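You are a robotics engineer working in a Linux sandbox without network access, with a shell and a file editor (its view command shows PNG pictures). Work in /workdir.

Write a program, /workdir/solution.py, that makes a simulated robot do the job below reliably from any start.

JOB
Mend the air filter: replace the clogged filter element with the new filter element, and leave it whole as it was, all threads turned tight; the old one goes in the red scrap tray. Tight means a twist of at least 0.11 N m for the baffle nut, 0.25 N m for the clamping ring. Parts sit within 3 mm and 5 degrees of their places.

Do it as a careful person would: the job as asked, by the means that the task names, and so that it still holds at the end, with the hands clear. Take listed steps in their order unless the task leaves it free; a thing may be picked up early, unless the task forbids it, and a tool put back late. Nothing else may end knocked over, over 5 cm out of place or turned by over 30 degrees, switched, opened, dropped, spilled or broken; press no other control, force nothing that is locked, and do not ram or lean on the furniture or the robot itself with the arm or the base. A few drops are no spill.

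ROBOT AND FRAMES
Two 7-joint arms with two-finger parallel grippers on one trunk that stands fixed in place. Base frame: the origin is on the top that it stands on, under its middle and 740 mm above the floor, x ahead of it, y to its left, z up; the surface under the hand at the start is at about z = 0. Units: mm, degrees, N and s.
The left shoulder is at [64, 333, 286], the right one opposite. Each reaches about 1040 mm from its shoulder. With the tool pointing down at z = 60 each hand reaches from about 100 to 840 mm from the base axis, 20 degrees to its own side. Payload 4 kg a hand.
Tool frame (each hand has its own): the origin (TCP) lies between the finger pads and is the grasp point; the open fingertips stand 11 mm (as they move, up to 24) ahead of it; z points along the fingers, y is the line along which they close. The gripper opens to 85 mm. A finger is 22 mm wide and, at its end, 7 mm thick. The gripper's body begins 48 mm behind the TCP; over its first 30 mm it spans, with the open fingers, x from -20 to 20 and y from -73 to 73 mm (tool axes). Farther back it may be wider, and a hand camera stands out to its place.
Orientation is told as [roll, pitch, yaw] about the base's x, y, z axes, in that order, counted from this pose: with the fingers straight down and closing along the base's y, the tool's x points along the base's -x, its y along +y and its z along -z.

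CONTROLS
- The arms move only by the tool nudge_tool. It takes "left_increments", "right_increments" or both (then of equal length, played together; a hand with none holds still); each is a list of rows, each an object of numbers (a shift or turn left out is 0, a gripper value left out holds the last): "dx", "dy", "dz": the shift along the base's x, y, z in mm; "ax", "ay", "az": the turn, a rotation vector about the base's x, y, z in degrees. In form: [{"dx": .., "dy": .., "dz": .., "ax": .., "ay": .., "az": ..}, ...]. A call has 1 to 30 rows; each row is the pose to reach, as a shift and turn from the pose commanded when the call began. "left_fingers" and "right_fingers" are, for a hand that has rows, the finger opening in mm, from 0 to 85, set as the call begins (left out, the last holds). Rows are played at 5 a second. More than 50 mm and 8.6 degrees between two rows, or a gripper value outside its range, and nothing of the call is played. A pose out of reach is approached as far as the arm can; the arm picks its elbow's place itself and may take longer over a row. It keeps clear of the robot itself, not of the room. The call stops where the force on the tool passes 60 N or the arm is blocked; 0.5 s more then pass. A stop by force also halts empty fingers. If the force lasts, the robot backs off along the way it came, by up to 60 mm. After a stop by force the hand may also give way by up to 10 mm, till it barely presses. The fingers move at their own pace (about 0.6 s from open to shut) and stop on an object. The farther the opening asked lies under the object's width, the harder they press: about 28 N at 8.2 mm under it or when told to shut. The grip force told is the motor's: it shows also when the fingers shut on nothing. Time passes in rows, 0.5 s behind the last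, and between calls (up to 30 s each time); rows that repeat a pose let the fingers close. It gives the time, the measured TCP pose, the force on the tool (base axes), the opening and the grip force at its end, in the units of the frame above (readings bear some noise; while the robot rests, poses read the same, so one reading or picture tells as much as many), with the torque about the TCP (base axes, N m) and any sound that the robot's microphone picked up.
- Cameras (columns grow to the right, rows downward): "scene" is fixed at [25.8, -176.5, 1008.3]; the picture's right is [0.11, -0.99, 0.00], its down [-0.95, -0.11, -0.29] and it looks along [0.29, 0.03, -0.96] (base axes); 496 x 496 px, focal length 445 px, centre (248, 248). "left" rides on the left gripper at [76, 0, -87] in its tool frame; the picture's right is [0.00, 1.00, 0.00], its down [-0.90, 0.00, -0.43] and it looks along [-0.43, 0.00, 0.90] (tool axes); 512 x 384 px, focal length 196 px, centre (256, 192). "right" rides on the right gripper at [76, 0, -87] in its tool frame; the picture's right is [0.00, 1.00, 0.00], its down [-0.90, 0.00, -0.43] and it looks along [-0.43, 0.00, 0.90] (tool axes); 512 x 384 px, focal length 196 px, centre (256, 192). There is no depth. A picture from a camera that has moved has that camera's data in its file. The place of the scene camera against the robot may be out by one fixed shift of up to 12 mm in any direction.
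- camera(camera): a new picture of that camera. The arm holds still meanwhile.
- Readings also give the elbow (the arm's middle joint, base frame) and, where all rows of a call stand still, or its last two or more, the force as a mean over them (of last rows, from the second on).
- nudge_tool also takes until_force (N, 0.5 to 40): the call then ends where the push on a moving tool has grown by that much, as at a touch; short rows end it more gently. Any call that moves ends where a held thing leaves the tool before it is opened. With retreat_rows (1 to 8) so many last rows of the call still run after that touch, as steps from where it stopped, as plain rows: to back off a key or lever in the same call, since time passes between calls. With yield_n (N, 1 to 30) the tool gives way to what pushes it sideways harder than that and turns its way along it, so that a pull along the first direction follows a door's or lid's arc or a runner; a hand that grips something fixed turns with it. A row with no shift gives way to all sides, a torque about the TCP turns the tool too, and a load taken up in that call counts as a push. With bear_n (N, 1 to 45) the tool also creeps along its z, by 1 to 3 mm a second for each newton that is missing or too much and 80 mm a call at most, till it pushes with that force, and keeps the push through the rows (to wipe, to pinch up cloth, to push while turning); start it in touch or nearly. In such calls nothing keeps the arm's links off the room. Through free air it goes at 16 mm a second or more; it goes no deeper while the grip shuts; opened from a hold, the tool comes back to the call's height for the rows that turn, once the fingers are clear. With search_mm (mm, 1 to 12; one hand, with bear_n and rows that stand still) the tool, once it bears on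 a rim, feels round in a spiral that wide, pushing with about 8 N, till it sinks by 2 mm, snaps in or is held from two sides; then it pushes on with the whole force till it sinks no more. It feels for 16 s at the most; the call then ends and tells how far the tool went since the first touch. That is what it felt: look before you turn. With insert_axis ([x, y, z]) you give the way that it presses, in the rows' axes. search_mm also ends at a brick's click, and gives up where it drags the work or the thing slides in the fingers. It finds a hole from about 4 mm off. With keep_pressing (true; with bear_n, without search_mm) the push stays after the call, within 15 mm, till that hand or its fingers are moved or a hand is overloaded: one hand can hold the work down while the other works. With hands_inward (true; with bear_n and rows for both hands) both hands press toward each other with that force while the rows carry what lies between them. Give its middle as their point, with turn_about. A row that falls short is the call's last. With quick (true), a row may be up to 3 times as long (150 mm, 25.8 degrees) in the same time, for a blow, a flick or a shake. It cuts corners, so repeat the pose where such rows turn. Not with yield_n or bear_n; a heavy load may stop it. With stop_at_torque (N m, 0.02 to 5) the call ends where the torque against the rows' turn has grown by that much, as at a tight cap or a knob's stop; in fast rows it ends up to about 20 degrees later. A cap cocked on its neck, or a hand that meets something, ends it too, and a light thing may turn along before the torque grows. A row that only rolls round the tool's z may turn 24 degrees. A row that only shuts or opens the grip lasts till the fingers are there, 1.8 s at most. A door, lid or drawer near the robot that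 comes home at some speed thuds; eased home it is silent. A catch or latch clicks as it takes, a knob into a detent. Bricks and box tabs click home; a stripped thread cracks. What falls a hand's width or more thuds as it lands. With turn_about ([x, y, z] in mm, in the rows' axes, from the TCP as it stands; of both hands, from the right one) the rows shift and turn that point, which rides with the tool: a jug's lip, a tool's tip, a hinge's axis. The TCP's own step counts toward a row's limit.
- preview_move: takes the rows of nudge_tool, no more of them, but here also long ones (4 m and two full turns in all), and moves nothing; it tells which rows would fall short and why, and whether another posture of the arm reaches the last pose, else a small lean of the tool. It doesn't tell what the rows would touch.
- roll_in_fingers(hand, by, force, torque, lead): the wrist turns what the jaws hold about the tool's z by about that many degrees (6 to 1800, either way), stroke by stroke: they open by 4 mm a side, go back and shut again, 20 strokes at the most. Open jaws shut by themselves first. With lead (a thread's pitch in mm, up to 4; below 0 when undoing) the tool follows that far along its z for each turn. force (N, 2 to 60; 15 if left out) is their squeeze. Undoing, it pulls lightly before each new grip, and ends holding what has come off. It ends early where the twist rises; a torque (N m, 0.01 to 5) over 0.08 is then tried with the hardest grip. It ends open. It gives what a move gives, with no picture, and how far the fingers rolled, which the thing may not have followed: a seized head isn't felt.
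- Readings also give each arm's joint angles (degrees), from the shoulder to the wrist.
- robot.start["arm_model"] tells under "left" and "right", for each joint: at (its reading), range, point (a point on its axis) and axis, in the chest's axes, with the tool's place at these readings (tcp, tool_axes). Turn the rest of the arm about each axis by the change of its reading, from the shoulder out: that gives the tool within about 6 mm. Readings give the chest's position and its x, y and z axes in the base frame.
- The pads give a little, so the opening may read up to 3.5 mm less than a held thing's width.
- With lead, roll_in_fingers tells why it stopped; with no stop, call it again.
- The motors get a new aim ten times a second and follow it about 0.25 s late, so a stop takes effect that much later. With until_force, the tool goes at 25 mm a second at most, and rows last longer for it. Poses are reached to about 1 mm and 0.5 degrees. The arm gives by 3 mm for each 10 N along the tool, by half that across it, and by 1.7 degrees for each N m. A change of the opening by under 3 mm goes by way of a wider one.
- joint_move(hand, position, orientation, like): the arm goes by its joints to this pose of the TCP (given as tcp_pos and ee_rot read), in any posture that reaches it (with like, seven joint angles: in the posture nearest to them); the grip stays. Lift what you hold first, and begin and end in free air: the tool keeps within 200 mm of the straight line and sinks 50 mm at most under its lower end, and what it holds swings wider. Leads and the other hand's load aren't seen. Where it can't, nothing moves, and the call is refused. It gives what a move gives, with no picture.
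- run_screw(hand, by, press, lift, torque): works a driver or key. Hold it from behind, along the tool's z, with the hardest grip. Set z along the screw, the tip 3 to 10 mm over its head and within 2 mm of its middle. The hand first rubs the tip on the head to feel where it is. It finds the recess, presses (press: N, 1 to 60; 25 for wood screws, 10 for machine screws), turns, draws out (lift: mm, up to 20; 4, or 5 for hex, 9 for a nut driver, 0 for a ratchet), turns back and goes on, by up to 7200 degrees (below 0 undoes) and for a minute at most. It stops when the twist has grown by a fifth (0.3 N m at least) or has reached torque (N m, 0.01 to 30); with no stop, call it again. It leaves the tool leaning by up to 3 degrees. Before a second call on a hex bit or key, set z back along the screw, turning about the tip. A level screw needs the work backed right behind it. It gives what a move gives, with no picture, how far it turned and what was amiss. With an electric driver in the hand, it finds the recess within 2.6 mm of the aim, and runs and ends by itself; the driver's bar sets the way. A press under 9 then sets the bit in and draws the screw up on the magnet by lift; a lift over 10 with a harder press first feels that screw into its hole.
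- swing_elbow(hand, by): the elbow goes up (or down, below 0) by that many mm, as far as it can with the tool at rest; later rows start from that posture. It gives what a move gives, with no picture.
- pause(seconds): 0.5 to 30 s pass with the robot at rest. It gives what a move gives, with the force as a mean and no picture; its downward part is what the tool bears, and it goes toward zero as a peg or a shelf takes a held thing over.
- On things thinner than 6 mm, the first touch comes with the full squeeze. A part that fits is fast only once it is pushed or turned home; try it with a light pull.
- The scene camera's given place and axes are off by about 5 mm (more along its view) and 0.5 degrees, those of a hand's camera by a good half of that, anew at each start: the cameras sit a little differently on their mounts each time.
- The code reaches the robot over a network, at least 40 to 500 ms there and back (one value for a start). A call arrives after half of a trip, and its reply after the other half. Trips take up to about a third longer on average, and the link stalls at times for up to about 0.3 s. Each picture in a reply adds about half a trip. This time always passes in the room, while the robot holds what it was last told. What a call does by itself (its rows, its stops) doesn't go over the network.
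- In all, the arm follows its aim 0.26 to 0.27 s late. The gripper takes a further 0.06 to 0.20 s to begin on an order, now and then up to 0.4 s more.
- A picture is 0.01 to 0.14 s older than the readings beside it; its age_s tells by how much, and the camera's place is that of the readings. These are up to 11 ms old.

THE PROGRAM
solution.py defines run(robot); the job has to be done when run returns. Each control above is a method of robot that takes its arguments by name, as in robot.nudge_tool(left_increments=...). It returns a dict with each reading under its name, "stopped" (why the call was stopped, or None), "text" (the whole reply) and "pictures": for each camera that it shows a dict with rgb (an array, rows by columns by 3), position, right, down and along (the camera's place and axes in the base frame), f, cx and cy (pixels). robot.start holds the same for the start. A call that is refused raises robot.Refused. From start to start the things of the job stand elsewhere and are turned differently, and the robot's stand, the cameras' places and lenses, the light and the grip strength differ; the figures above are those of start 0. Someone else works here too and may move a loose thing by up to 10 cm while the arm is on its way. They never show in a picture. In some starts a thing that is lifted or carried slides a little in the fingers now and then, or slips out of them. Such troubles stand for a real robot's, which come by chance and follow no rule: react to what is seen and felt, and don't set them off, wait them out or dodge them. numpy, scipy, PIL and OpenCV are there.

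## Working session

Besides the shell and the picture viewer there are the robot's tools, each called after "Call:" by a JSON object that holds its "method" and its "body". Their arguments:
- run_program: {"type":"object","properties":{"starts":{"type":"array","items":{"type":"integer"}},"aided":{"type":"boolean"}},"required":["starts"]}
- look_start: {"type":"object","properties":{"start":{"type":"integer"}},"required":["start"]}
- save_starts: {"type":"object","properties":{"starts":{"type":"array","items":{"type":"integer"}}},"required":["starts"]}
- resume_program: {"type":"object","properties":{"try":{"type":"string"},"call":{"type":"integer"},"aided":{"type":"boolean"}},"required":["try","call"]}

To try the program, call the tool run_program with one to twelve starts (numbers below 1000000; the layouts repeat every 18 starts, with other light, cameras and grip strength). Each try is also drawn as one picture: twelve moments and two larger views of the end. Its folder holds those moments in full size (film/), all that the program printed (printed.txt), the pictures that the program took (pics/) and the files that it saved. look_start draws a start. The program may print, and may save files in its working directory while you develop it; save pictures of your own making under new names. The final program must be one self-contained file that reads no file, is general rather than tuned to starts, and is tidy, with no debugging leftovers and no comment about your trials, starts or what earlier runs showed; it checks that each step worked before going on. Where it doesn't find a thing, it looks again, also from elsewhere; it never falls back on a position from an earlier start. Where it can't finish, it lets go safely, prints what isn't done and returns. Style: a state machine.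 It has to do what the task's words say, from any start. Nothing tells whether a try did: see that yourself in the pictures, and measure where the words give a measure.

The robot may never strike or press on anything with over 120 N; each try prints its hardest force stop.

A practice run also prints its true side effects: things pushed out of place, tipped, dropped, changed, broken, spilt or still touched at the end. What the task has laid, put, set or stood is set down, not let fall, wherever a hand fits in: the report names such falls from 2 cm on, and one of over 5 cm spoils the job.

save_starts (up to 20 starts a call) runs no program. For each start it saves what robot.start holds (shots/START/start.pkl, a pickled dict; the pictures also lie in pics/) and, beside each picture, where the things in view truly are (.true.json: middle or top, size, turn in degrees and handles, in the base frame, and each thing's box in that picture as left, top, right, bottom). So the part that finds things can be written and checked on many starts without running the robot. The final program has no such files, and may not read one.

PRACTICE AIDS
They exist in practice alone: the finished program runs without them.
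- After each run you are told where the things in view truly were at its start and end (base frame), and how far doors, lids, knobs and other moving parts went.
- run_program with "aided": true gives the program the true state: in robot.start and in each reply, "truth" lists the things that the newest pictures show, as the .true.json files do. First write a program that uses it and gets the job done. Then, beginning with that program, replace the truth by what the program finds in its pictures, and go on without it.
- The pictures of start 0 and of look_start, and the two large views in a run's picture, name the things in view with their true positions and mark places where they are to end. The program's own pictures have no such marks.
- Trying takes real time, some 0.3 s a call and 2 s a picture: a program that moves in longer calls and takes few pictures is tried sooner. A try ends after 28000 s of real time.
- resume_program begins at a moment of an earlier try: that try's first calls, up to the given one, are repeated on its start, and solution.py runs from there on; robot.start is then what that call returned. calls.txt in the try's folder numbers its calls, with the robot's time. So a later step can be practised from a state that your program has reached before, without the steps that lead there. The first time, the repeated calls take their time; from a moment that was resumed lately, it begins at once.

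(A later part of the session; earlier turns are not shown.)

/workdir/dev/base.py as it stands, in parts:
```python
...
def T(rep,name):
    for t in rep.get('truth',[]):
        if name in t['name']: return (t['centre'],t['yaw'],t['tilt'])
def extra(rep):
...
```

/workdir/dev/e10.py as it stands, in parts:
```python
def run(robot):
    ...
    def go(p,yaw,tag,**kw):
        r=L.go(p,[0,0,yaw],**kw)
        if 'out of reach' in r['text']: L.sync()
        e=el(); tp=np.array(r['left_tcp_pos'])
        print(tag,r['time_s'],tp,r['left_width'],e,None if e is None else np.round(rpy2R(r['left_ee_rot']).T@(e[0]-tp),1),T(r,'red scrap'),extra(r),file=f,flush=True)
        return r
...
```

```bash
cd /workdir && cat dev/kin.py dev/vis.py dev/mont.py && cat shots/0/pics/*scene.true.json | head -120
```

```text
import numpy as np, pickle
from scipy.spatial.transform import Rotation as Rot
from scipy.optimize import least_squares
d=pickle.load(open('/workdir/shots/0/start.pkl','rb'))
M=d['arm_model']; C=np.array(d['chest position'])
def fk(q,h='left'):
    m=M[h]; R=np.eye(3); t=np.zeros(3); pts=[]
    for a,p,ax,qq in zip(m['at'],m['point'],m['axis'],q):
        p=np.array(p); ax=np.array(ax); ax=ax/np.linalg.norm(ax)
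        pts.append(R@p+t+C)
        Ri=Rot.from_rotvec(ax*np.radians(qq-a)).as_matrix()
        t=t+R@(p-Ri@p); R=R@Ri
    return R@np.array(m['tcp'])+t+C, R@np.array(m['tool_axes']).T, np.array(pts)
def ik(p,R,q0,h='left',w=0.02):
    lo,hi=np.array(M[h]['range']).T
    def f(q):
        a,B,_=fk(q,h)
        return np.r_[a-p, Rot.from_matrix(B@R.T).as_rotvec(degrees=True)*5, w*(q-q0)]
    s=least_squares(f,np.clip(q0,lo+1,hi-1),bounds=(lo,hi))
    return s.x, np.linalg.norm(s.fun[:6])
def side(phi,th):
    phi,th=np.radians([phi,th]); u=np.array([np.cos(phi),np.sin(phi),0]); up=np.array([0,0,1.])
    z=-np.sin(th)*u-np.cos(th)*up; x=-np.cos(th)*u+np.sin(th)*up
    return np.c_[x,np.cross(z,x),z]
if __name__=='__main__':
    np.set_printoptions(precision=0,suppress=True,linewidth=200)
    for y in (-200,-250,-350):
      for th in (65,80):
        print('y',y,'th',th)
        for sg in (1,-1):
            q=np.array([65,25,0,130,0,-45,15.])
            for phi in (range(80,131,15) if sg>0 else range(65,-11,-15)):
                q,e=ik(np.array([200,y,68.]),side(phi,th),q)
                pts=fk(q)[2]
                print('  ',phi,q,round(e,1),'elbow',pts[3],'wrist',pts[5])
import numpy as np, json, cv2
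from PIL import Image, ImageDraw
def load(f):
    p=json.load(open(f.replace('.png','.json')))
    for k in ('position','right','down','along'): p[k]=np.array(p[k],float)
    p['rgb']=np.array(Image.open(f).convert('RGB')); return p
def ray(p,u,v): return p['along']+p['right']*(u-p['cx'])/p['f']+p['down']*(v-p['cy'])/p['f']
def onz(p,u,v,z):
    d=ray(p,u,v); return p['position']+d*(z-p['position'][2])/d[2]
def proj(p,X):
    d=np.asarray(X,float)-p['position']; w=d@p['along']
    return np.stack([p['cx']+p['f']*(d@p['right'])/w, p['cy']+p['f']*(d@p['down'])/w],-1)
def tri(obs):
    A=np.zeros((3,3));b=np.zeros(3)
    for p,u,v in obs:
        d=ray(p,u,v);d/=np.linalg.norm(d);P=np.eye(3)-np.outer(d,d);A+=P;b+=P@p['position']
    return np.linalg.solve(A,b)
def zoom(p,box,s,curves=(),grid=20):
    im=Image.fromarray(p['rgb']).crop(box).resize(((box[2]-box[0])*s,(box[3]-box[1])*s),Image.BICUBIC)
    d=ImageDraw.Draw(im)
    if grid:
        for x in range(-(-box[0]//grid)*grid,box[2],grid): d.line([((x-box[0])*s,0),((x-box[0])*s,6)],fill='yellow'); d.text(((x-box[0])*s+2,6),str(x),fill='yellow')
        for y in range(-(-box[1]//grid)*grid,box[3],grid): d.line([(0,(y-box[1])*s),(6,(y-box[1])*s)],fill='yellow'); d.text((8,(y-box[1])*s),str(y),fill='yellow')
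    for c in curves:
        uv=(proj(p,c)-box[:2])*s
        for a in uv: d.point(tuple(a),fill=(0,255,0)); d.point((a[0]+1,a[1]),fill=(0,255,0))
    return im
def circ(c,r,z,n=90):
    a=np.linspace(0,2*np.pi,n); return np.c_[c[0]+r*np.cos(a),c[1]+r*np.sin(a),np.full(n,z)]
def rect(c,hx,hy,z,n=30):
    t=np.linspace(-1,1,n); o=np.ones(n)
    return np.c_[c[0]+hx*np.r_[t,t,o,-o],c[1]+hy*np.r_[o,-o,t,t],np.full(4*n,z)]
def hcat(ims,out):
    W=Image.new('RGB',(sum(i.width for i in ims),max(i.height for i in ims)));x=0
    for i in ims: W.paste(i,(x,0));x+=i.width
    W.save(out)
import sys
from PIL import Image, ImageDraw
import os
def mont(files, cols=2, scale=2, out='/tmp/m.png', crop=None):
    ims=[Image.open(f).convert('RGB') for f in files]
    if crop: ims=[i.crop(crop) for i in ims]
    ims=[i.resize((int(i.width*scale),int(i.height*scale)),Image.LANCZOS) for i in ims]
    w=max(i.width for i in ims);h=max(i.height for i in ims)
    W=Image.new('RGB',(w*cols,h*((len(ims)+cols-1)//cols)))
    for k,i in enumerate(ims):
        ImageDraw.Draw(i).text((3,3),'/'.join(files[k].split('/')[-3::2]),fill=(255,255,0))
        W.paste(i,(w*(k%cols),h*(k//cols)))
    W.save(out)
if __name__=='__main__':
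    a=sys.argv[1:]
    crop=None
    if a[0].startswith('crop='): crop=tuple(map(int,a.pop(0)[5:].split(',')))
    mont(a[3:],int(a[1]),float(a[2]),a[0],crop)
{"time_s": 0.0, "things": [{"name": "new filter element", "centre": [288.0, -291.0, 16.0], "size": [26.0, 26.0, 32.0], "yaw": 36.0, "tilt": 0, "foot_top_z": [0.0, 32.0], "box": [304, 270, 318, 284]}, {"name": "filter bowl", "centre": [200.0, -250.0, 111.0], "size": [51.0, 51.0, 102.0], "yaw": -90.0, "tilt": 0, "foot_top_z": [60.0, 162.0], "box": [284, 294, 305, 317]}, {"name": "bowl guard", "centre": [200.0, -250.0, 97.0], "size": [51.0, 51.0, 52.0], "yaw": -90.0, "tilt": 0, "foot_top_z": [71.0, 123.0], "box": [281, 294, 306, 320]}, {"name": "baffle nut", "centre": [200.0, -250.0, 106.0], "size": [31.0, 31.0, 20.0], "yaw": -90.0, "tilt": 0, "foot_top_z": [96.0, 116.0], "box": [286, 299, 301, 313]}, {"name": "clamping ring", "centre": [200.0, -250.0, 68.0], "size": [60.0, 60.0, 19.0], "yaw": -90.0, "tilt": 0, "foot_top_z": [59.0, 78.0], "box": [278, 296, 307, 324]}, {"name": "red scrap tray", "top": [260.0, -385.0, 4.0], "size": [84.0, 104.0], "yaw": -90.0}, {"name": "scrap tray", "centre": [260.0, -385.0, 13.0], "size": [90.0, 110.0, 25.0], "yaw": -90.0, "tilt": 0, "foot_top_z": [0.0, 25.0], "box": [329, 268, 374, 321]}, {"name": "leaflet", "centre": [509.0, -246.0, 133.0], "size": [420.0, 193.0, 265.0], "yaw": -93.0, "tilt": 0, "foot_top_z": [0.0, 265.0], "box": [207, 90, 428, 240]}]}
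```

```bash
cd /workdir && sed -i "s/T(r,'red scrap')/T(r,'scrap tray')/" dev/e10.py && python3 - <<'E'
s=open('/workdir/dev/base.py').read()
s=s.replace("if name in t['name']: return","if name in t['name'] and 'centre' in t: return")
open('/workdir/dev/base.py','w').write(s)
E
cat dev/base.py dev/e10.py > solution.py; cat dev/e4.py dev/e5.py dev/e6.py dev/e8.py
```

```text
def run(robot):
    L = Arm(robot, 'left')
    c = np.array([200,-250,0.]); TH=62
    def ring(phi,back=5,z=78): return (c+U(phi)*back+Z*z, side(phi,TH))
    def st(tag): L.show(tag); print('      ',[T(L.last,n) for n in ('ring','guard','filter bowl')],extra(L.last))
    for z in (82,86,90,78):
        play(L,[ring(105,z=z)]*4); st(z)
    L.go(L.p, fingers=80, hold=3); st('open')
    play(L,[ring(p) for p in np.linspace(105,80,5)[1:]]); 
    L.go(ring(80,70,110)[0],fingers=85); robot.camera(camera='left'); L.go(ring(80,90,230)[0])
    jm(L,c+Z*240,rpy2R([0,0,90]),[77,42,3,55,-2,83,15]); st('jm')
    L.go(c+Z*160); L.go(c+Z*143,step=5,until_force=6,fingers=60); st('down')
    robot.camera(camera='left')
    L.go(L.p, fingers=25, hold=4); st('grip')
    robot.camera(camera='left')
    for z in (145,148,152,158,170):
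        r=L.go(c+Z*z,step=3,hold=2); st(z)
        if abs(r['left_force'][2])>15: return
    L.go(c+Z*215,step=15,hold=2); st('up')
    robot.camera(camera='left');robot.camera(camera='right')
    L.go([110,-160,215],step=25); L.go([110,-160,95],step=25); st('over')
    robot.camera(camera='left')
    L.go([110,-160,75],step=2,until_force=3); st('touch')
    L.go(L.p, fingers=60, hold=4); st('open')
    L.go([110,-160,180]); st('up');robot.camera(camera='left')
    L.go(c+Z*180); robot.camera(camera='left')
    L.go(c+Z*135); robot.camera(camera='left')
    L.go(c+Z*135+[0,60,0],[0,30,90]); robot.camera(camera='left')
    L.go(c+Z*135,[0,0,90])
def run(robot):
    L = Arm(robot, 'left')
    c = np.array([200,-250,0.])
    def st(tag,J=False): L.show(tag,J); print('      ',[T(L.last,n) for n in ('nut',)],[e[:200] for e in extra(L.last) if 'stopped in' not in e])
    def Y(y): return rpy2R([0,0,y])

    L.go(c+Z*129,step=3)
    z=129
    for k in range(1,16):
        L.go(L.p, fingers=10, hold=3); st('grip')
        if k==0:
            for y in (123,126,130,135,140): play(L,[(c+Z*z,Y(y))]*3); st(y)
            z+=0.39
            play(L,[(c+Z*z,Y(y)) for y in np.linspace(140,260,9)[1:]]+[(c+Z*z,Y(260))]*2)
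        else:
            z+=0.39
            play(L,[(c+Z*z,Y(y)) for y in np.linspace(120,260,10)[1:]]+[(c+Z*z,Y(260))]*2)
        st(f'stroke{k}',k==0)
        r=play(L,[(c+Z*(z+3),Y(260))]*4); print('    pull',r['left_force'],r['left_tcp_pos'],T(r,'nut'))
        if r['left_force'][2]>-2: break
        play(L,[(c+Z*z,Y(260))]*2)
        L.go(L.p, fingers=36, hold=1)
        play(L,[(c+Z*z,Y(y)) for y in np.linspace(260,120,8)[1:]])
    robot.camera(camera='left')
    L.go(c+Z*(z+8),step=2,hold=2); st('lift')
    L.go(c+Z*(z+25),step=5,hold=2); st('lift');robot.camera(camera='left');robot.camera(camera='right')
    L.go([215,-140,150],[0,0,180]); robot.camera(camera='left')
    L.go([215,-140,38],step=20); st('over')
    L.go([215,-140,20],step=2,until_force=3); st('touch');robot.camera(camera='left')
    L.go(L.p, fingers=40, hold=3); 
    L.go([215,-140,70]);robot.camera(camera='left')
    L.go([215,-140,150]);L.go(c+Z*140);robot.camera(camera='left')
    L.go(c+Z*150+[0,50,0],[0,30,90]); robot.camera(camera='left')
    L.go(c+Z*140,[0,0,180])
def run(robot):
    L = Arm(robot, 'left')
    c = np.array([200,-250,0.])
    def st(tag,*n): L.show(tag); print('      ',[T(L.last,k) for k in n],[e[:200] for e in extra(L.last) if 'stopped in' not in e])
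    def Y(y): return rpy2R([0,0,y])
    L.go(c+Z*101,step=10,fingers=42,hold=1); robot.camera(camera='left')
    L.go(L.p, fingers=15, hold=3); st('grip','clogged')
    L.go(c+Z*106,step=2,hold=2); st('lift','clogged')
    L.go(c+Z*165,step=15); robot.camera(camera='left')
    L.go(c+Z*165+[0,50,0],[0,25,90]); robot.camera(camera='left'); L.go(c+Z*165,[0,0,180])
    L.go([260,-385,140]); L.go([260,-385,50],step=25); robot.camera(camera='left')
    L.go([260,-385,30],step=2,until_force=3); st('touch','clogged')
    L.go(L.p, fingers=40, hold=2); L.go([260,-385,110]); robot.camera(camera='left')
    L.go([288,-291,90]); robot.camera(camera='left')
    L.go([288,-291,37],step=15,hold=1); L.go(L.p, fingers=15, hold=3); st('grip','new')
    L.go([288,-291,160]); robot.camera(camera='left'); L.go(c+Z*160,hold=2); robot.camera(camera='left'); st('over','new')
    L.go(c+Z*115,step=5,until_force=3); st('down','new')
    L.go(c+Z*92,step=2,until_force=4); st('down','new')
    L.go(L.p, fingers=40, hold=2); L.go(c+Z*150); robot.camera(camera='left');st('placed','new')
    n=np.array([213.5,-141,0]); L.go(n+Z*150); L.go(n+Z*60);L.go(n+Z*31,step=10,hold=1); L.go(L.p, fingers=10, hold=3); st('grip','nut')
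    L.go(n+Z*155); L.go(c+Z*155,[0,0,260],hold=2); robot.camera(camera='left'); st('over','nut')
    L.go(c+Z*144,step=5,hold=2)
    L.go(c+Z*125,step=1.5,until_force=4); st('touch','nut')
    z=L.last['left_tcp_pos'][2]-1
    for k in range(18):
        z-=0.39
        r=play(L,[(c+Z*z,Y(y)) for y in np.linspace(260,120,15)[1:]]+[(c+Z*z,Y(120))]*2,stop_at_torque=0.08); st(f'stroke{k}','nut')
        if r['stopped'] and k>3: break
        L.go(L.p, fingers=36, hold=1)
        play(L,[(c+Z*z,Y(y)) for y in np.linspace(R2rpy(L.R)[2]%360,260,8)[1:]])
        L.go(L.p, fingers=10, hold=2)
def run(robot):
    L = Arm(robot, 'left')
    c = np.array([200,-250,0.]); TH=62
    def ring(phi,back=5,z=78): return (c+U(phi)*back+Z*z, side(phi,TH))
    def axt():
        r=L.last; p=np.array(r['left_tcp_pos']); F=np.array(r['left_force']); t=np.array(r['left_ft_torque'])+np.cross((p-c)/1000,F); return round(t[2],2)
    def st(tag): L.show(tag); print('      ',[T(L.last,n) for n in ('ring','guard','filter bowl')],[e[:200] for e in extra(L.last) if 'stopped in' not in e])
    s=np.array([110.3,-159.8,0])
    L.go(c+Z*180); L.go(s+Z*180,[0,0,90],fingers=60); L.go(s+Z*110); L.go(s+Z*87,step=8,hold=2); robot.camera(camera='left')
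    L.go(L.p,fingers=25,hold=3); st('grip')
    L.go(s+Z*212,step=25); L.go(c+Z*212,step=25,hold=2); st('over')
    L.go(c+Z*165,step=5,until_force=3); st('down')
    L.go(c+Z*135,step=1.5,until_force=4); st('seat'); robot.camera(camera='left')
    L.go(L.p,fingers=60,hold=3); st('open')
    L.go(c+Z*230,fingers=85); robot.camera(camera='left')
    jm(L,*ring(80,90,200),[55,50,-8,122,41,-60,5])
    L.go(ring(80,70,110)[0]); robot.camera(camera='left')
    r=L.go(ring(80,z=82)[0], step=10, until_force=6)
    z=82
    r=play(L,[ring(p,z=z) for p in np.linspace(80,105,5)[1:]])
    for k in range(20):
        L.go(L.p, fingers=50, hold=3); w=L.last['left_width']
        z0=z-0.7; z=z-0.33
        r=play(L,[ring(p,z=z0) for p in np.linspace(105,40,13)[1:]]+[ring(40,z=z0)]*2,stop_at_torque=0.2); print(k,w,r['time_s'],r['left_force'],r['left_tcp_pos'],axt(),T(r,'ring'),T(r,'guard')[1],extra(r))
        phi=R2rpy(L.R)[2]
        if r['stopped'] and k>12: break
        L.go(L.p, fingers=75, hold=2)
        r=play(L,[ring(p,z=z) for p in np.linspace(phi,105,10)[1:]])
    for k in range(14):
        phi-=2
        r=play(L,[ring(phi,z=z)]*4); print(round(phi,1),r['left_force'],r['left_width'],axt(),T(r,'ring'),T(r,'guard')[1],extra(r))
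```

Call:
{"method": "run_program", "body": {"starts": [21], "aided": true}}

```text
start 21: the program ran to its end; ended at 58 s after 41 calls; force stops 0; side effects: none; picture: runs/013_start21/film.png
truly, at the start (base frame, mm): new filter element middle [172.0, -130.0, 16.0], turned -137.0 degrees; filter bowl middle [200.0, -250.0, 111.0], turned -90.0 degrees; bowl guard middle [200.0, -250.0, 97.0], turned -90.0 degrees; baffle nut middle [200.0, -250.0, 106.0], turned -90.0 degrees; clamping ring middle [200.0, -250.0, 68.0], turned -90.0 degrees; red scrap tray top [260.0, -385.0, 4.0], turned -90.0 degrees; scrap tray middle [260.0, -385.0, 13.0], turned -90.0 degrees; leaflet middle [516.0, -252.0, 133.0], turned -91.0 degrees; piping chart middle [544.0, 200.0, 133.0], turned -90.0 degrees
truly, at the end (base frame, mm): new filter element middle [112.0, -188.0, 16.0], turned -138.0 degrees; filter bowl middle [200.0, -250.0, 111.0], turned -90.0 degrees; bowl guard middle [200.0, -250.0, 97.0], turned -90.0 degrees; baffle nut middle [200.0, -250.0, 106.0], turned -90.0 degrees; clamping ring middle [200.0, -250.0, 68.0], turned -90.0 degrees; clogged filter element middle [200.0, -250.0, 80.0], turned -90.0 degrees; red scrap tray top [260.0, -385.0, 4.0], turned -90.0 degrees; blue tube plug middle [189.0, -53.0, 7.0], turned -90.0 degrees; black tube plug middle [137.0, -41.0, 7.0], turned -90.0 degrees; black tube plug middle [241.0, -44.0, 7.0], turned -90.0 degrees; blue tube plug middle [85.0, -51.0, 7.0], turned -90.0 degrees; scrap tray middle [260.0, -385.0, 13.0], turned -90.0 degrees; leaflet middle [516.0, -252.0, 133.0], turned -91.0 degrees
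```

```bash
cd /workdir && cut -c1-260 runs/013_start21/log.txt
```

```text
look 3.2 [ 259.7 -148.6  330.3] 85.2 (array([ 172., -130.,   16.]), -137.0, 0) [-18.6  87.7 314.3] ([260.0, -385.0, 13.0], -90.0, 0) []
above 6.7 [ 171.5 -131.1  190.4] 45.3 (array([ 172., -130.,   16.]), -137.0, 0) [  1.1  -1.1 174.4] ([260.0, -385.0, 13.0], -90.0, 0) []
near 8.1 [ 173.5 -130.9   90.7] 45.3 (array([ 172., -130.,   16.]), -137.0, 0) [-1.2 -0.8 74.7] ([260.0, -385.0, 13.0], -90.0, 0) []
down 10.2 [ 171.1 -130.7   37.6] 45.3 (array([ 172., -130.,   16.]), -137.0, 0) [ 1.  -0.7 21.6] ([260.0, -385.0, 13.0], -90.0, 0) []
grip 12.2 [ 171.  -130.7   37.9] 25.2 (array([ 172., -131.,   16.]), -136.0, 0) [ 1.1  0.3 21.9] ([260.0, -385.0, 13.0], -90.0, 0) []
carry0 14.2 [ 172.1 -130.5  120.8] 25.2 (array([ 173., -131.,   99.]), -136.0, 0) [ 1.   0.5 21.8] ([260.0, -385.0, 13.0], -90.0, 0) []
carry1 15.8 [ 172.5 -129.6  216.5] 25.2 (array([ 173., -130.,  195.]), -136.0, 0) [ 0.6  0.4 21.5] ([260.0, -385.0, 13.0], -90.0, 0) []
carry2 17.1 [ 218.5 -150.1  216.1] 25.2 (array([ 219., -150.,  194.]), -136.0, 0) [ 0.6 -0.1 22.1] ([260.0, -385.0, 13.0], -90.0, 0) []
carry3 18.9 [ 117.9 -151.1  159.9] 25.2 (array([ 119., -151.,  138.]), -116.0, 0) [ 1.   0.3 21.9] ([260.0, -385.0, 13.0], -90.0, 0) []
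carry4 20.7 [ 219.8 -151.3  216.8] 25.2 (array([ 220., -151.,  195.]), -136.0, 0) [ 0.3 -0.3 21.8] ([260.0, -385.0, 13.0], -90.0, 0) []
carry5 22.0 [ 170.6 -130.1  214.8] 25.2 (array([ 171., -130.,  193.]), -136.0, 0) [ 0.4 -0.1 21.8] ([260.0, -385.0, 13.0], -90.0, 0) []
carry6 24.2 [ 172.9 -130.2   48.5] 25.2 (array([ 173., -130.,   27.]), -136.0, 0) [ 0.1 -0.2 21.5] ([260.0, -385.0, 13.0], -90.0, 0) []
set 27.1 [ 171.6 -130.6   38. ] 25.2 (array([ 172., -131.,   16.]), -136.0, 0) [ 0.4  0.4 22. ] ([260.0, -385.0, 13.0], -90.0, 0) ["stopped in row 8 (left hand): the force on the tool changed by as much as was asked; the commanded pose now lies on the row's li
open 28.4 [ 171.5 -130.5   38.9] 45.7 (array([ 172., -131.,   16.]), -136.0, 0) [ 0.5  0.5 22.9] ([260.0, -385.0, 13.0], -90.0, 0) []
up 30.0 [ 173.4 -132.3  190.2] 45.7 (array([ 172., -131.,   16.]), -136.0, 0) [ -1.1  -1.6 174.2] ([260.0, -385.0, 13.0], -90.0, 0) []
above 31.3 [ 173.2 -132.3  190.2] 45.7 (array([ 172., -131.,   16.]), -136.0, 0) [ -0.9  -1.  174.2] ([260.0, -385.0, 13.0], -90.0, 0) []
near 32.7 [ 172.7 -131.    89.2] 45.7 (array([ 172., -131.,   16.]), -136.0, 0) [-0.6  0.1 73.2] ([260.0, -385.0, 13.0], -90.0, 0) []
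down 34.9 [ 172.4 -130.6   37.1] 45.7 (array([ 172., -131.,   16.]), -136.0, 0) [-0.4  0.4 21.1] ([260.0, -385.0, 13.0], -90.0, 0) []
grip 36.6 [ 172.5 -130.5   37. ] 25.3 (array([ 172., -130.,   16.]), -136.0, 0) [-0.5 -0.5 21. ] ([260.0, -385.0, 13.0], -90.0, 0) []
carry0 38.6 [ 172.1 -130.7  119.7] 25.3 (array([ 172., -131.,   99.]), -136.0, 0) [-0.1  0.3 20.7] ([260.0, -385.0, 13.0], -90.0, 0) []
carry1 40.2 [ 172.6 -130.1  217.9] 25.3 (array([ 172., -130.,  197.]), -136.0, 0) [-0.6 -0.1 20.9] ([260.0, -385.0, 13.0], -90.0, 0) []
carry2 41.5 [ 222.1 -151.3  216.8] 25.3 (array([ 221., -151.,  196.]), -136.0, 0) [-1.  -0.3 20.8] ([260.0, -385.0, 13.0], -90.0, 0) []
carry3 43.3 [ 119.6 -148.7  157.9] 25.3 (array([ 119., -149.,  137.]), -116.0, 0) [-0.8  0.1 20.9] ([260.0, -385.0, 13.0], -90.0, 0) []
carry4 45.1 [ 221.8 -146.6  214.5] 25.3 (array([ 221., -147.,  194.]), -136.0, 0) [-0.8  0.4 20.5] ([260.0, -385.0, 13.0], -90.0, 0) []
carry5 46.4 [ 171.5 -130.   216. ] 25.3 (array([ 171., -130.,  195.]), -136.0, 0) [-0.5 -0.  21. ] ([260.0, -385.0, 13.0], -90.0, 0) []
carry6 48.6 [ 173.1 -128.6   50.4] 25.3 (array([ 173., -129.,   30.]), -136.0, 0) [-0.1  0.4 20.4] ([260.0, -385.0, 13.0], -90.0, 0) []
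set 51.6 [ 171.7 -129.5   36.8] 25.3 (array([ 171., -129.,   16.]), -136.0, 0) [-0.7 -0.5 20.8] ([260.0, -385.0, 13.0], -90.0, 0) ["stopped in row 9 (left hand): the force on the tool changed by as much as was asked; the commanded pose now lies on the row's li
open 53.0 [ 171.7 -129.5   36.7] 45.6 (array([ 171., -129.,   16.]), -136.0, 0) [-0.7 -0.5 20.7] ([260.0, -385.0, 13.0], -90.0, 0) []
up 54.7 [ 173.2 -131.7  190.1] 45.6 (array([ 171., -129.,   16.]), -136.0, 0) [ -2.2  -3.  174.1] ([260.0, -385.0, 13.0], -90.0, 0) []
above 56.0 [ 171.5 -129.8  189.4] 45.6 (array([ 171., -129.,   16.]), -136.0, 0) [ -0.5  -0.8 173.4] ([260.0, -385.0, 13.0], -90.0, 0) []
near 57.4 [ 173.  -129.6   89.6] 45.6 (array([ 157., -143.,   16.]), -136.0, 1) [-15.9  13.4  73.6] ([260.0, -385.0, 13.0], -90.0, 0) []
```

Call:
{"method": "run_program", "body": {"starts": [22,25,27,29,30,35,39,40], "aided": true}}

```text
start 22: the program ran to its end; ended at 90 s after 56 calls; force stops 0; side effects: none; picture: runs/014_start22/film.png
truly, at the start (base frame, mm): new filter element middle [267.0, -163.0, 16.0], turned 8.0 degrees; filter bowl middle [200.0, -250.0, 111.0], turned -90.0 degrees; bowl guard middle [200.0, -250.0, 97.0], turned -90.0 degrees; baffle nut middle [200.0, -250.0, 106.0], turned -90.0 degrees; clamping ring middle [200.0, -250.0, 68.0], turned -90.0 degrees; clogged filter element middle [200.0, -250.0, 80.0], turned -90.0 degrees; red scrap tray top [260.0, -385.0, 4.0], turned -90.0 degrees; leaflet middle [533.0, -253.0, 133.0], turned -91.0 degrees; piping chart middle [544.0, 200.0, 133.0], turned -90.0 degrees; black tube plug middle [241.0, -44.0, 7.0], turned -90.0 degrees; scrap tray middle [260.0, -385.0, 13.0], turned -90.0 degrees
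truly, at the end (base frame, mm): new filter element middle [268.0, -164.0, 16.0], turned 11.0 degrees; filter bowl middle [200.0, -250.0, 111.0], turned -90.0 degrees; bowl guard middle [200.0, -250.0, 97.0], turned -90.0 degrees; baffle nut middle [200.0, -250.0, 106.0], turned -90.0 degrees; clamping ring middle [200.0, -250.0, 68.0], turned -90.0 degrees; clogged filter element middle [200.0, -250.0, 80.0], turned -90.0 degrees; red scrap tray top [260.0, -385.0, 4.0], turned -90.0 degrees; black tube plug middle [241.0, -44.0, 7.0], turned -90.0 degrees; blue tube plug middle [189.0, -53.0, 7.0], turned -90.0 degrees; black tube plug middle [137.0, -41.0, 7.0], turned -90.0 degrees; scrap tray middle [260.0, -385.0, 13.0], turned -90.0 degrees; leaflet middle [533.0, -253.0, 133.0], turned -91.0 degrees

start 25: the program ran to its end; ended at 82 s after 56 calls; force stops 0; side effects: none; picture: runs/014_start25/film.png
truly, at the start (base frame, mm): new filter element middle [300.0, -283.0, 16.0], turned 77.0 degrees; filter bowl middle [200.0, -300.0, 111.0], turned -90.0 degrees; bowl guard middle [200.0, -300.0, 97.0], turned -90.0 degrees; baffle nut middle [200.0, -300.0, 106.0], turned -90.0 degrees; clamping ring middle [200.0, -300.0, 68.0], turned -90.0 degrees; clogged filter element middle [200.0, -300.0, 80.0], turned -90.0 degrees; red scrap tray top [260.0, -435.0, 4.0], turned -90.0 degrees; piping chart middle [544.0, 150.0, 133.0], turned -90.0 degrees; scrap tray middle [260.0, -435.0, 13.0], turned -90.0 degrees; leaflet middle [527.0, -299.0, 133.0], turned -89.0 degrees; black tube plug middle [241.0, -94.0, 7.0], turned -90.0 degrees
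truly, at the end (base frame, mm): new filter element middle [299.0, -283.0, 16.0], turned 69.0 degrees; filter bowl middle [200.0, -300.0, 111.0], turned -90.0 degrees; bowl guard middle [200.0, -300.0, 97.0], turned -90.0 degrees; baffle nut middle [200.0, -300.0, 106.0], turned -90.0 degrees; clamping ring middle [200.0, -300.0, 68.0], turned -90.0 degrees; clogged filter element middle [200.0, -300.0, 80.0], turned -90.0 degrees; red scrap tray top [260.0, -435.0, 4.0], turned -90.0 degrees; scrap tray middle [260.0, -435.0, 13.0], turned -90.0 degrees; leaflet middle [527.0, -299.0, 133.0], turned -89.0 degrees; black tube plug middle [241.0, -94.0, 7.0], turned -90.0 degrees; blue tube plug middle [189.0, -103.0, 7.0], turned -90.0 degrees; black tube plug middle [137.0, -91.0, 7.0], turned -90.0 degrees; blue tube plug middle [85.0, -101.0, 7.0], turned -90.0 degrees

start 27: the program ran to its end; ended at 89 s after 56 calls; force stops 0; side effects: none; picture: runs/014_start27/film.png
truly, at the start (base frame, mm): new filter element middle [344.0, -152.0, 16.0], turned 50.0 degrees; filter bowl middle [200.0, -250.0, 111.0], turned -90.0 degrees; bowl guard middle [200.0, -250.0, 97.0], turned -90.0 degrees; baffle nut middle [200.0, -250.0, 106.0], turned -90.0 degrees; clamping ring middle [200.0, -250.0, 68.0], turned -90.0 degrees; red scrap tray top [260.0, -385.0, 4.0], turned -90.0 degrees; scrap tray middle [260.0, -385.0, 13.0], turned -90.0 degrees; leaflet middle [527.0, -253.0, 133.0], turned -90.0 degrees
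truly, at the end (base frame, mm): new filter element middle [344.0, -152.0, 16.0], turned 54.0 degrees; filter bowl middle [200.0, -250.0, 111.0], turned -90.0 degrees; bowl guard middle [200.0, -250.0, 97.0], turned -90.0 degrees; baffle nut middle [200.0, -250.0, 106.0], turned -90.0 degrees; clamping ring middle [200.0, -250.0, 68.0], turned -90.0 degrees; clogged filter element middle [200.0, -250.0, 80.0], turned -90.0 degrees; red scrap tray top [260.0, -385.0, 4.0], turned -90.0 degrees; leaflet middle [527.0, -253.0, 133.0], turned -90.0 degrees; black tube plug middle [241.0, -44.0, 7.0], turned -90.0 degrees; blue tube plug middle [189.0, -53.0, 7.0], turned -90.0 degrees; black tube plug middle [137.0, -41.0, 7.0], turned -90.0 degrees; scrap tray middle [260.0, -385.0, 13.0], turned -90.0 degrees; blue tube plug middle [85.0, -51.0, 7.0], turned -90.0 degrees; piping chart middle [544.0, 200.0, 133.0], turned -90.0 degrees

start 29: the program ran to its end; ended at 73 s after 56 calls; force stops 0; side effects: none; picture: runs/014_start29/film.png
truly, at the start (base frame, mm): new filter element middle [244.0, -170.0, 16.0], turned 180.0 degrees; filter bowl middle [200.0, -300.0, 111.0], turned -90.0 degrees; bowl guard middle [200.0, -300.0, 97.0], turned -90.0 degrees; baffle nut middle [200.0, -300.0, 106.0], turned -90.0 degrees; clamping ring middle [200.0, -300.0, 68.0], turned -90.0 degrees; clogged filter element middle [200.0, -300.0, 80.0], turned -90.0 degrees; red scrap tray top [260.0, -435.0, 4.0], turned -90.0 degrees; leaflet middle [514.0, -306.0, 133.0], turned -90.0 degrees; piping chart middle [544.0, 150.0, 133.0], turned -90.0 degrees; scrap tray middle [260.0, -435.0, 13.0], turned -90.0 degrees
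truly, at the end (base frame, mm): new filter element middle [244.0, -171.0, 16.0], turned -179.0 degrees; filter bowl middle [200.0, -300.0, 111.0], turned -90.0 degrees; bowl guard middle [200.0, -300.0, 97.0], turned -90.0 degrees; baffle nut middle [200.0, -300.0, 106.0], turned -90.0 degrees; clamping ring middle [200.0, -300.0, 68.0], turned -90.0 degrees; clogged filter element middle [200.0, -300.0, 80.0], turned -90.0 degrees; red scrap tray top [260.0, -435.0, 4.0], turned -90.0 degrees; black tube plug middle [241.0, -94.0, 7.0], turned -90.0 degrees; blue tube plug middle [189.0, -103.0, 7.0], turned -90.0 degrees; black tube plug middle [137.0, -91.0, 7.0], turned -90.0 degrees; blue tube plug middle [85.0, -101.0, 7.0], turned -90.0 degrees; leaflet middle [514.0, -306.0, 133.0], turned -90.0 degrees; scrap tray middle [260.0, -435.0, 13.0], turned -90.0 degrees; piping chart middle [544.0, 150.0, 133.0], turned -90.0 degrees

start 30: the program ran to its end; ended at 38 s after 26 calls; force stops 0; side effects: none; picture: runs/014_start30/film.png
truly, at the start (base frame, mm): new filter element middle [293.0, -229.0, 16.0], turned 10.0 degrees; filter bowl middle [200.0, -250.0, 111.0], turned -90.0 degrees; bowl guard middle [200.0, -250.0, 97.0], turned -90.0 degrees; baffle nut middle [200.0, -250.0, 106.0], turned -90.0 degrees; clamping ring middle [200.0, -250.0, 68.0], turned -90.0 degrees; clogged filter element middle [200.0, -250.0, 80.0], turned -90.0 degrees; red scrap tray top [260.0, -385.0, 4.0], turned -90.0 degrees; piping chart middle [544.0, 200.0, 133.0], turned -90.0 degrees; leaflet middle [529.0, -245.0, 133.0], turned -90.0 degrees; scrap tray middle [260.0, -385.0, 13.0], turned -90.0 degrees; black tube plug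 middle [241.0, -44.0, 7.0], turned -90.0 degrees
truly, at the end (base frame, mm): new filter element middle [270.0, -316.0, 16.0], turned 5.0 degrees; filter bowl middle [200.0, -250.0, 111.0], turned -90.0 degrees; bowl guard middle [200.0, -250.0, 97.0], turned -90.0 degrees; baffle nut middle [200.0, -250.0, 106.0], turned -90.0 degrees; clamping ring middle [200.0, -250.0, 68.0], turned -90.0 degrees; clogged filter element middle [200.0, -250.0, 80.0], turned -90.0 degrees; red scrap tray top [260.0, -385.0, 4.0], turned -90.0 degrees; scrap tray middle [260.0, -385.0, 13.0], turned -90.0 degrees; leaflet middle [529.0, -245.0, 133.0], turned -90.0 degrees; black tube plug middle [241.0, -44.0, 7.0], turned -90.0 degrees; black tube plug middle [137.0, -41.0, 7.0], turned -90.0 degrees; blue tube plug middle [85.0, -51.0, 7.0], turned -90.0 degrees

start 35: the program ran to its end; ended at 76 s after 56 calls; force stops 0; side effects: none; picture: runs/014_start35/film.png
truly, at the start (base frame, mm): new filter element middle [230.0, -141.0, 16.0], turned -13.0 degrees; filter bowl middle [200.0, -250.0, 111.0], turned -90.0 degrees; bowl guard middle [200.0, -250.0, 97.0], turned -90.0 degrees; baffle nut middle [200.0, -250.0, 106.0], turned -90.0 degrees; clamping ring middle [200.0, -250.0, 68.0], turned -90.0 degrees; red scrap tray top [260.0, -385.0, 4.0], turned -90.0 degrees; leaflet middle [501.0, -248.0, 133.0], turned -96.0 degrees; piping chart middle [544.0, 200.0, 133.0], turned -90.0 degrees; scrap tray middle [260.0, -385.0, 13.0], turned -90.0 degrees; black tube plug middle [241.0, -44.0, 7.0], turned -90.0 degrees
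truly, at the end (base frame, mm): new filter element middle [230.0, -140.0, 16.0], turned -15.0 degrees; filter bowl middle [200.0, -250.0, 111.0], turned -90.0 degrees; bowl guard middle [200.0, -250.0, 97.0], turned -90.0 degrees; baffle nut middle [200.0, -250.0, 106.0], turned -90.0 degrees; clamping ring middle [200.0, -250.0, 68.0], turned -90.0 degrees; clogged filter element middle [200.0, -250.0, 80.0], turned -90.0 degrees; red scrap tray top [260.0, -385.0, 4.0], turned -90.0 degrees; black tube plug middle [241.0, -44.0, 7.0], turned -90.0 degrees; blue tube plug middle [189.0, -53.0, 7.0], turned -90.0 degrees; black tube plug middle [137.0, -41.0, 7.0], turned -90.0 degrees; blue tube plug middle [85.0, -51.0, 7.0], turned -90.0 degrees; leaflet middle [501.0, -248.0, 133.0], turned -96.0 degrees; scrap tray middle [260.0, -385.0, 13.0], turned -90.0 degrees

start 39: the program ran to its end; ended at 80 s after 56 calls; force stops 0; side effects: none; picture: runs/014_start39/film.png
truly, at the start (base frame, mm): new filter element middle [172.0, -130.0, 16.0], turned -137.0 degrees; filter bowl middle [200.0, -250.0, 111.0], turned -90.0 degrees; bowl guard middle [200.0, -250.0, 97.0], turned -90.0 degrees; baffle nut middle [200.0, -250.0, 106.0], turned -90.0 degrees; clamping ring middle [200.0, -250.0, 68.0], turned -90.0 degrees; red scrap tray top [260.0, -385.0, 4.0], turned -90.0 degrees; leaflet middle [516.0, -252.0, 133.0], turned -91.0 degrees; scrap tray middle [260.0, -385.0, 13.0], turned -90.0 degrees
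truly, at the end (base frame, mm): new filter element middle [173.0, -130.0, 16.0], turned -135.0 degrees; filter bowl middle [200.0, -250.0, 111.0], turned -90.0 degrees; bowl guard middle [200.0, -250.0, 97.0], turned -90.0 degrees; baffle nut middle [200.0, -250.0, 106.0], turned -90.0 degrees; clamping ring middle [200.0, -250.0, 68.0], turned -90.0 degrees; clogged filter element middle [200.0, -250.0, 80.0], turned -90.0 degrees; red scrap tray top [260.0, -385.0, 4.0], turned -90.0 degrees; blue tube plug middle [189.0, -53.0, 7.0], turned -90.0 degrees; black tube plug middle [137.0, -41.0, 7.0], turned -90.0 degrees; black tube plug middle [241.0, -44.0, 7.0], turned -90.0 degrees; blue tube plug middle [85.0, -51.0, 7.0], turned -90.0 degrees; scrap tray middle [260.0, -385.0, 13.0], turned -90.0 degrees; leaflet middle [516.0, -252.0, 133.0], turned -91.0 degrees

start 40: the program ran to its end; ended at 80 s after 56 calls; force stops 0; side effects: none; picture: runs/014_start40/film.png
truly, at the start (base frame, mm): new filter element middle [267.0, -163.0, 16.0], turned 8.0 degrees; filter bowl middle [200.0, -250.0, 111.0], turned -90.0 degrees; bowl guard middle [200.0, -250.0, 97.0], turned -90.0 degrees; baffle nut middle [200.0, -250.0, 106.0], turned -90.0 degrees; clamping ring middle [200.0, -250.0, 68.0], turned -90.0 degrees; clogged filter element middle [200.0, -250.0, 80.0], turned -90.0 degrees; red scrap tray top [260.0, -385.0, 4.0], turned -90.0 degrees; leaflet middle [533.0, -252.0, 133.0], turned -91.0 degrees; black tube plug middle [241.0, -44.0, 7.0], turned -90.0 degrees; scrap tray middle [260.0, -385.0, 13.0], turned -90.0 degrees; blue tube plug middle [189.0, -53.0, 7.0], turned -90.0 degrees; black tube plug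 middle [137.0, -41.0, 7.0], turned -90.0 degrees; piping chart middle [544.0, 200.0, 133.0], turned -90.0 degrees
truly, at the end (base frame, mm): new filter element middle [265.0, -163.0, 16.0], turned 11.0 degrees; filter bowl middle [200.0, -250.0, 111.0], turned -90.0 degrees; bowl guard middle [200.0, -250.0, 97.0], turned -90.0 degrees; baffle nut middle [200.0, -250.0, 106.0], turned -90.0 degrees; clamping ring middle [200.0, -250.0, 68.0], turned -90.0 degrees; clogged filter element middle [200.0, -250.0, 80.0], turned -90.0 degrees; red scrap tray top [260.0, -385.0, 4.0], turned -90.0 degrees; black tube plug middle [241.0, -44.0, 7.0], turned -90.0 degrees; blue tube plug middle [189.0, -53.0, 7.0], turned -90.0 degrees; black tube plug middle [137.0, -41.0, 7.0], turned -90.0 degrees; scrap tray middle [260.0, -385.0, 13.0], turned -90.0 degrees; leaflet middle [533.0, -252.0, 133.0], turned -91.0 degrees
```

```bash
cd /workdir && python3 - <<'E'
import glob,re
for f in sorted(glob.glob('runs/014*/log.txt')):
    print(f)
    prev=None
    for l in open(f):
        m=re.search(r'^(\w+) ([\d.]+) \[(.*?)\] ([\d.]+) \(array\(\[(.*?)\]\), (\S+), (\S+)\) \[(.*?)\]',l)
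        if not m: print(l[:200]); continue
        rel=[float(v) for v in m[8].split()]
        if m[1].startswith(('carry','grip','set')):
            if m[1]!='grip' and (max(abs(a-b) for a,b in zip(rel,prev))>1.5 or float(m[7])>1): print('   ',m[1],m[2],m[4],rel,m[7],'prev',prev)
            prev=rel
        elif m[1] in('near','down') and max(abs(rel[0]),abs(rel[1]))>4: print('   ',m[1],m[2],rel,m[5])
E
cut -c1-250 runs/014_start30/log.txt | tail -12
```

```text
runs/014_start22/log.txt
runs/014_start25/log.txt
runs/014_start27/log.txt
    carry2 74.3 25.2 [0.4, 0.5, 22.5] 0 prev [-0.1, -0.4, 19.0]
runs/014_start29/log.txt
runs/014_start30/log.txt
    near 35.3 [-22.5, -2.4, 75.0]  288., -249.,   16.
    near 37.8 [-38.5, -2.0, 74.2]  270., -316.,   16.
runs/014_start35/log.txt
    carry4 43.2 25.1 [0.2, 0.3, 24.2] 0 prev [0.8, 0.3, 21.0]
runs/014_start39/log.txt
    carry6 24.3 25.2 [-0.8, 0.5, 24.7] 0 prev [-1.2, 0.4, 20.9]
runs/014_start40/log.txt
carry2 18.6 [ 220.1 -149.2  215.5] 25.7 (array([ 220., -149.,  195.]), -70.0, 0) [-0.1 -0.3 20.5] ([260.0, -385.0, 13.0], -90.0, 0) []
carry3 20.2 [ 120.1 -149.3  159.8] 25.7 (array([ 120., -150.,  139.]), -50.0, 0) [-0.3  0.6 20.8] ([260.0, -385.0, 13.0], -90.0, 0) []
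carry4 21.8 [ 219.9 -151.7  215.7] 25.7 (array([ 220., -152.,  195.]), -70.0, 0) [ 0.1  0.3 20.7] ([260.0, -385.0, 13.0], -90.0, 0) []
carry5 24.6 [ 292.7 -226.9  214.5] 25.7 (array([ 293., -227.,  194.]), 10.0, 0) [-0.   0.3 20.5] ([260.0, -385.0, 13.0], -90.0, 0) []
carry6 26.6 [ 294.4 -228.2   52.2] 25.7 (array([ 294., -228.,   32.]), 10.0, 0) [ 0.2 -0.5 20.2] ([260.0, -385.0, 13.0], -90.0, 0) []
set 29.1 [ 292.7 -230.3   36.6] 25.7 (array([ 293., -231.,   16.]), 10.0, 0) [-0.6  0.4 20.6] ([260.0, -385.0, 13.0], -90.0, 0) ["stopped in row 9 (left hand): the force on the tool changed by as much as was asked; the commanded pose now lies on the 
open 30.3 [ 293.  -229.4   36.6] 45.5 (array([ 293., -230.,   16.]), 10.0, 0) [-0.6  0.1 20.6] ([260.0, -385.0, 13.0], -90.0, 0) []
up 32.5 [ 293.5 -231.   192.6] 45.5 (array([ 293., -230.,   16.]), 10.0, 0) [  0.6   0.3 176.6] ([260.0, -385.0, 13.0], -90.0, 0) []
above 34.1 [ 294.8 -230.8  192.6] 45.5 (array([ 293., -230.,   16.]), 10.0, 0) [  0.2  -1.  176.6] ([260.0, -385.0, 13.0], -90.0, 0) []
near 35.3 [ 294.8 -227.5   91. ] 45.5 (array([ 288., -249.,   16.]), 8.0, 0) [-22.5  -2.4  75. ] ([260.0, -385.0, 13.0], -90.0, 0) []
above 36.6 [ 280.9 -275.9  190. ] 45.5 (array([ 270., -316.,   16.]), 5.0, 0) [-41.7  -3.2 173.9] ([260.0, -385.0, 13.0], -90.0, 0) []
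near 37.8 [ 279.1 -278.6   90.3] 45.5 (array([ 270., -316.,   16.]), 5.0, 0) [-38.5  -2.   74.2] ([260.0, -385.0, 13.0], -90.0, 0) []
```

```bash
cd /workdir && ls runs/011_start2/pics runs/005_start0/pics runs/007_start0/pics runs/008_start0/pics | grep -v json | tr '\n' ' '; cat runs/011_start2/pics/001_left.json; python3 dev/mont.py /tmp/m.png 3 1 $(ls runs/011_start2/pics/*left.png | head -6) $(ls runs/011_start14/pics/*left.png | head -6)
```

```text
runs/005_start0/pics: 158_left.png 163_left.png 166_left.png 173_left.png 174_right.png 177_left.png 182_left.png 184_left.png 186_left.png 188_left.png  runs/007_start0/pics: 305_left.png 308_left.png 309_right.png 311_left.png 314_left.png 318_left.png 321_left.png 323_left.png  runs/008_start0/pics: 328_left.png 332_left.png 334_left.png 338_left.png 342_left.png 345_left.png 349_left.png 351_left.png 356_left.png 364_left.png  runs/011_start2/pics: 000_left.png 000_right.png 000_scene.png 002_left.png 004_left.png 007_left.png 009_left.png 010_scene.png 014_left.png cat: runs/011_start2/pics/001_left.json: No such file or directory
```

View /tmp/m.png

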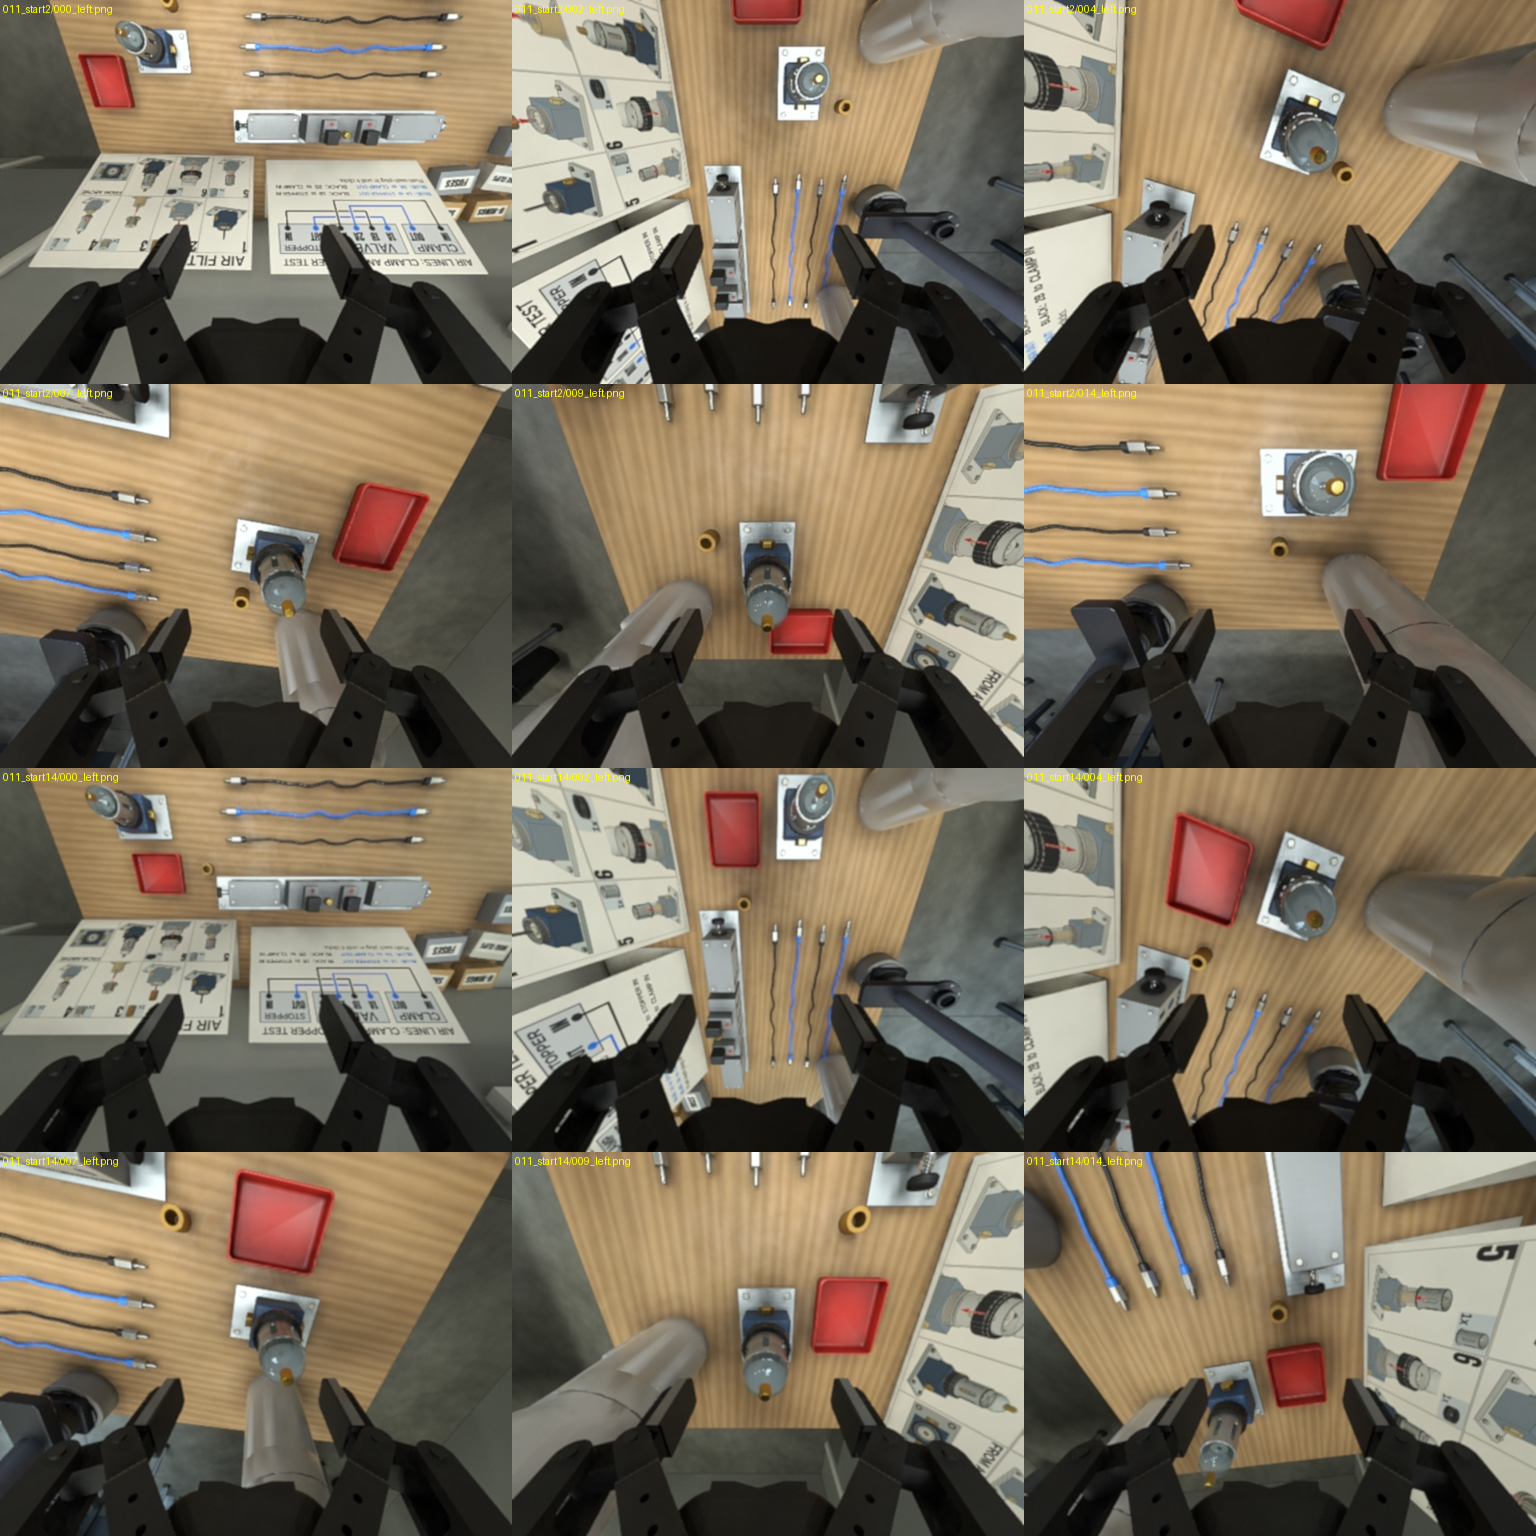

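```bash
cd /workdir && python3 dev/mont.py crop=128,60,384,316 /tmp/m.png 4 1.5 runs/005_start0/pics/{166,173,182,184}_left.png runs/007_start0/pics/{308,314,318,321}_left.png runs/008_start0/pics/{332,342,345,349,351,356,364}_left.png runs/007_start0/pics/323_left.png
```

```text
(no output)
```

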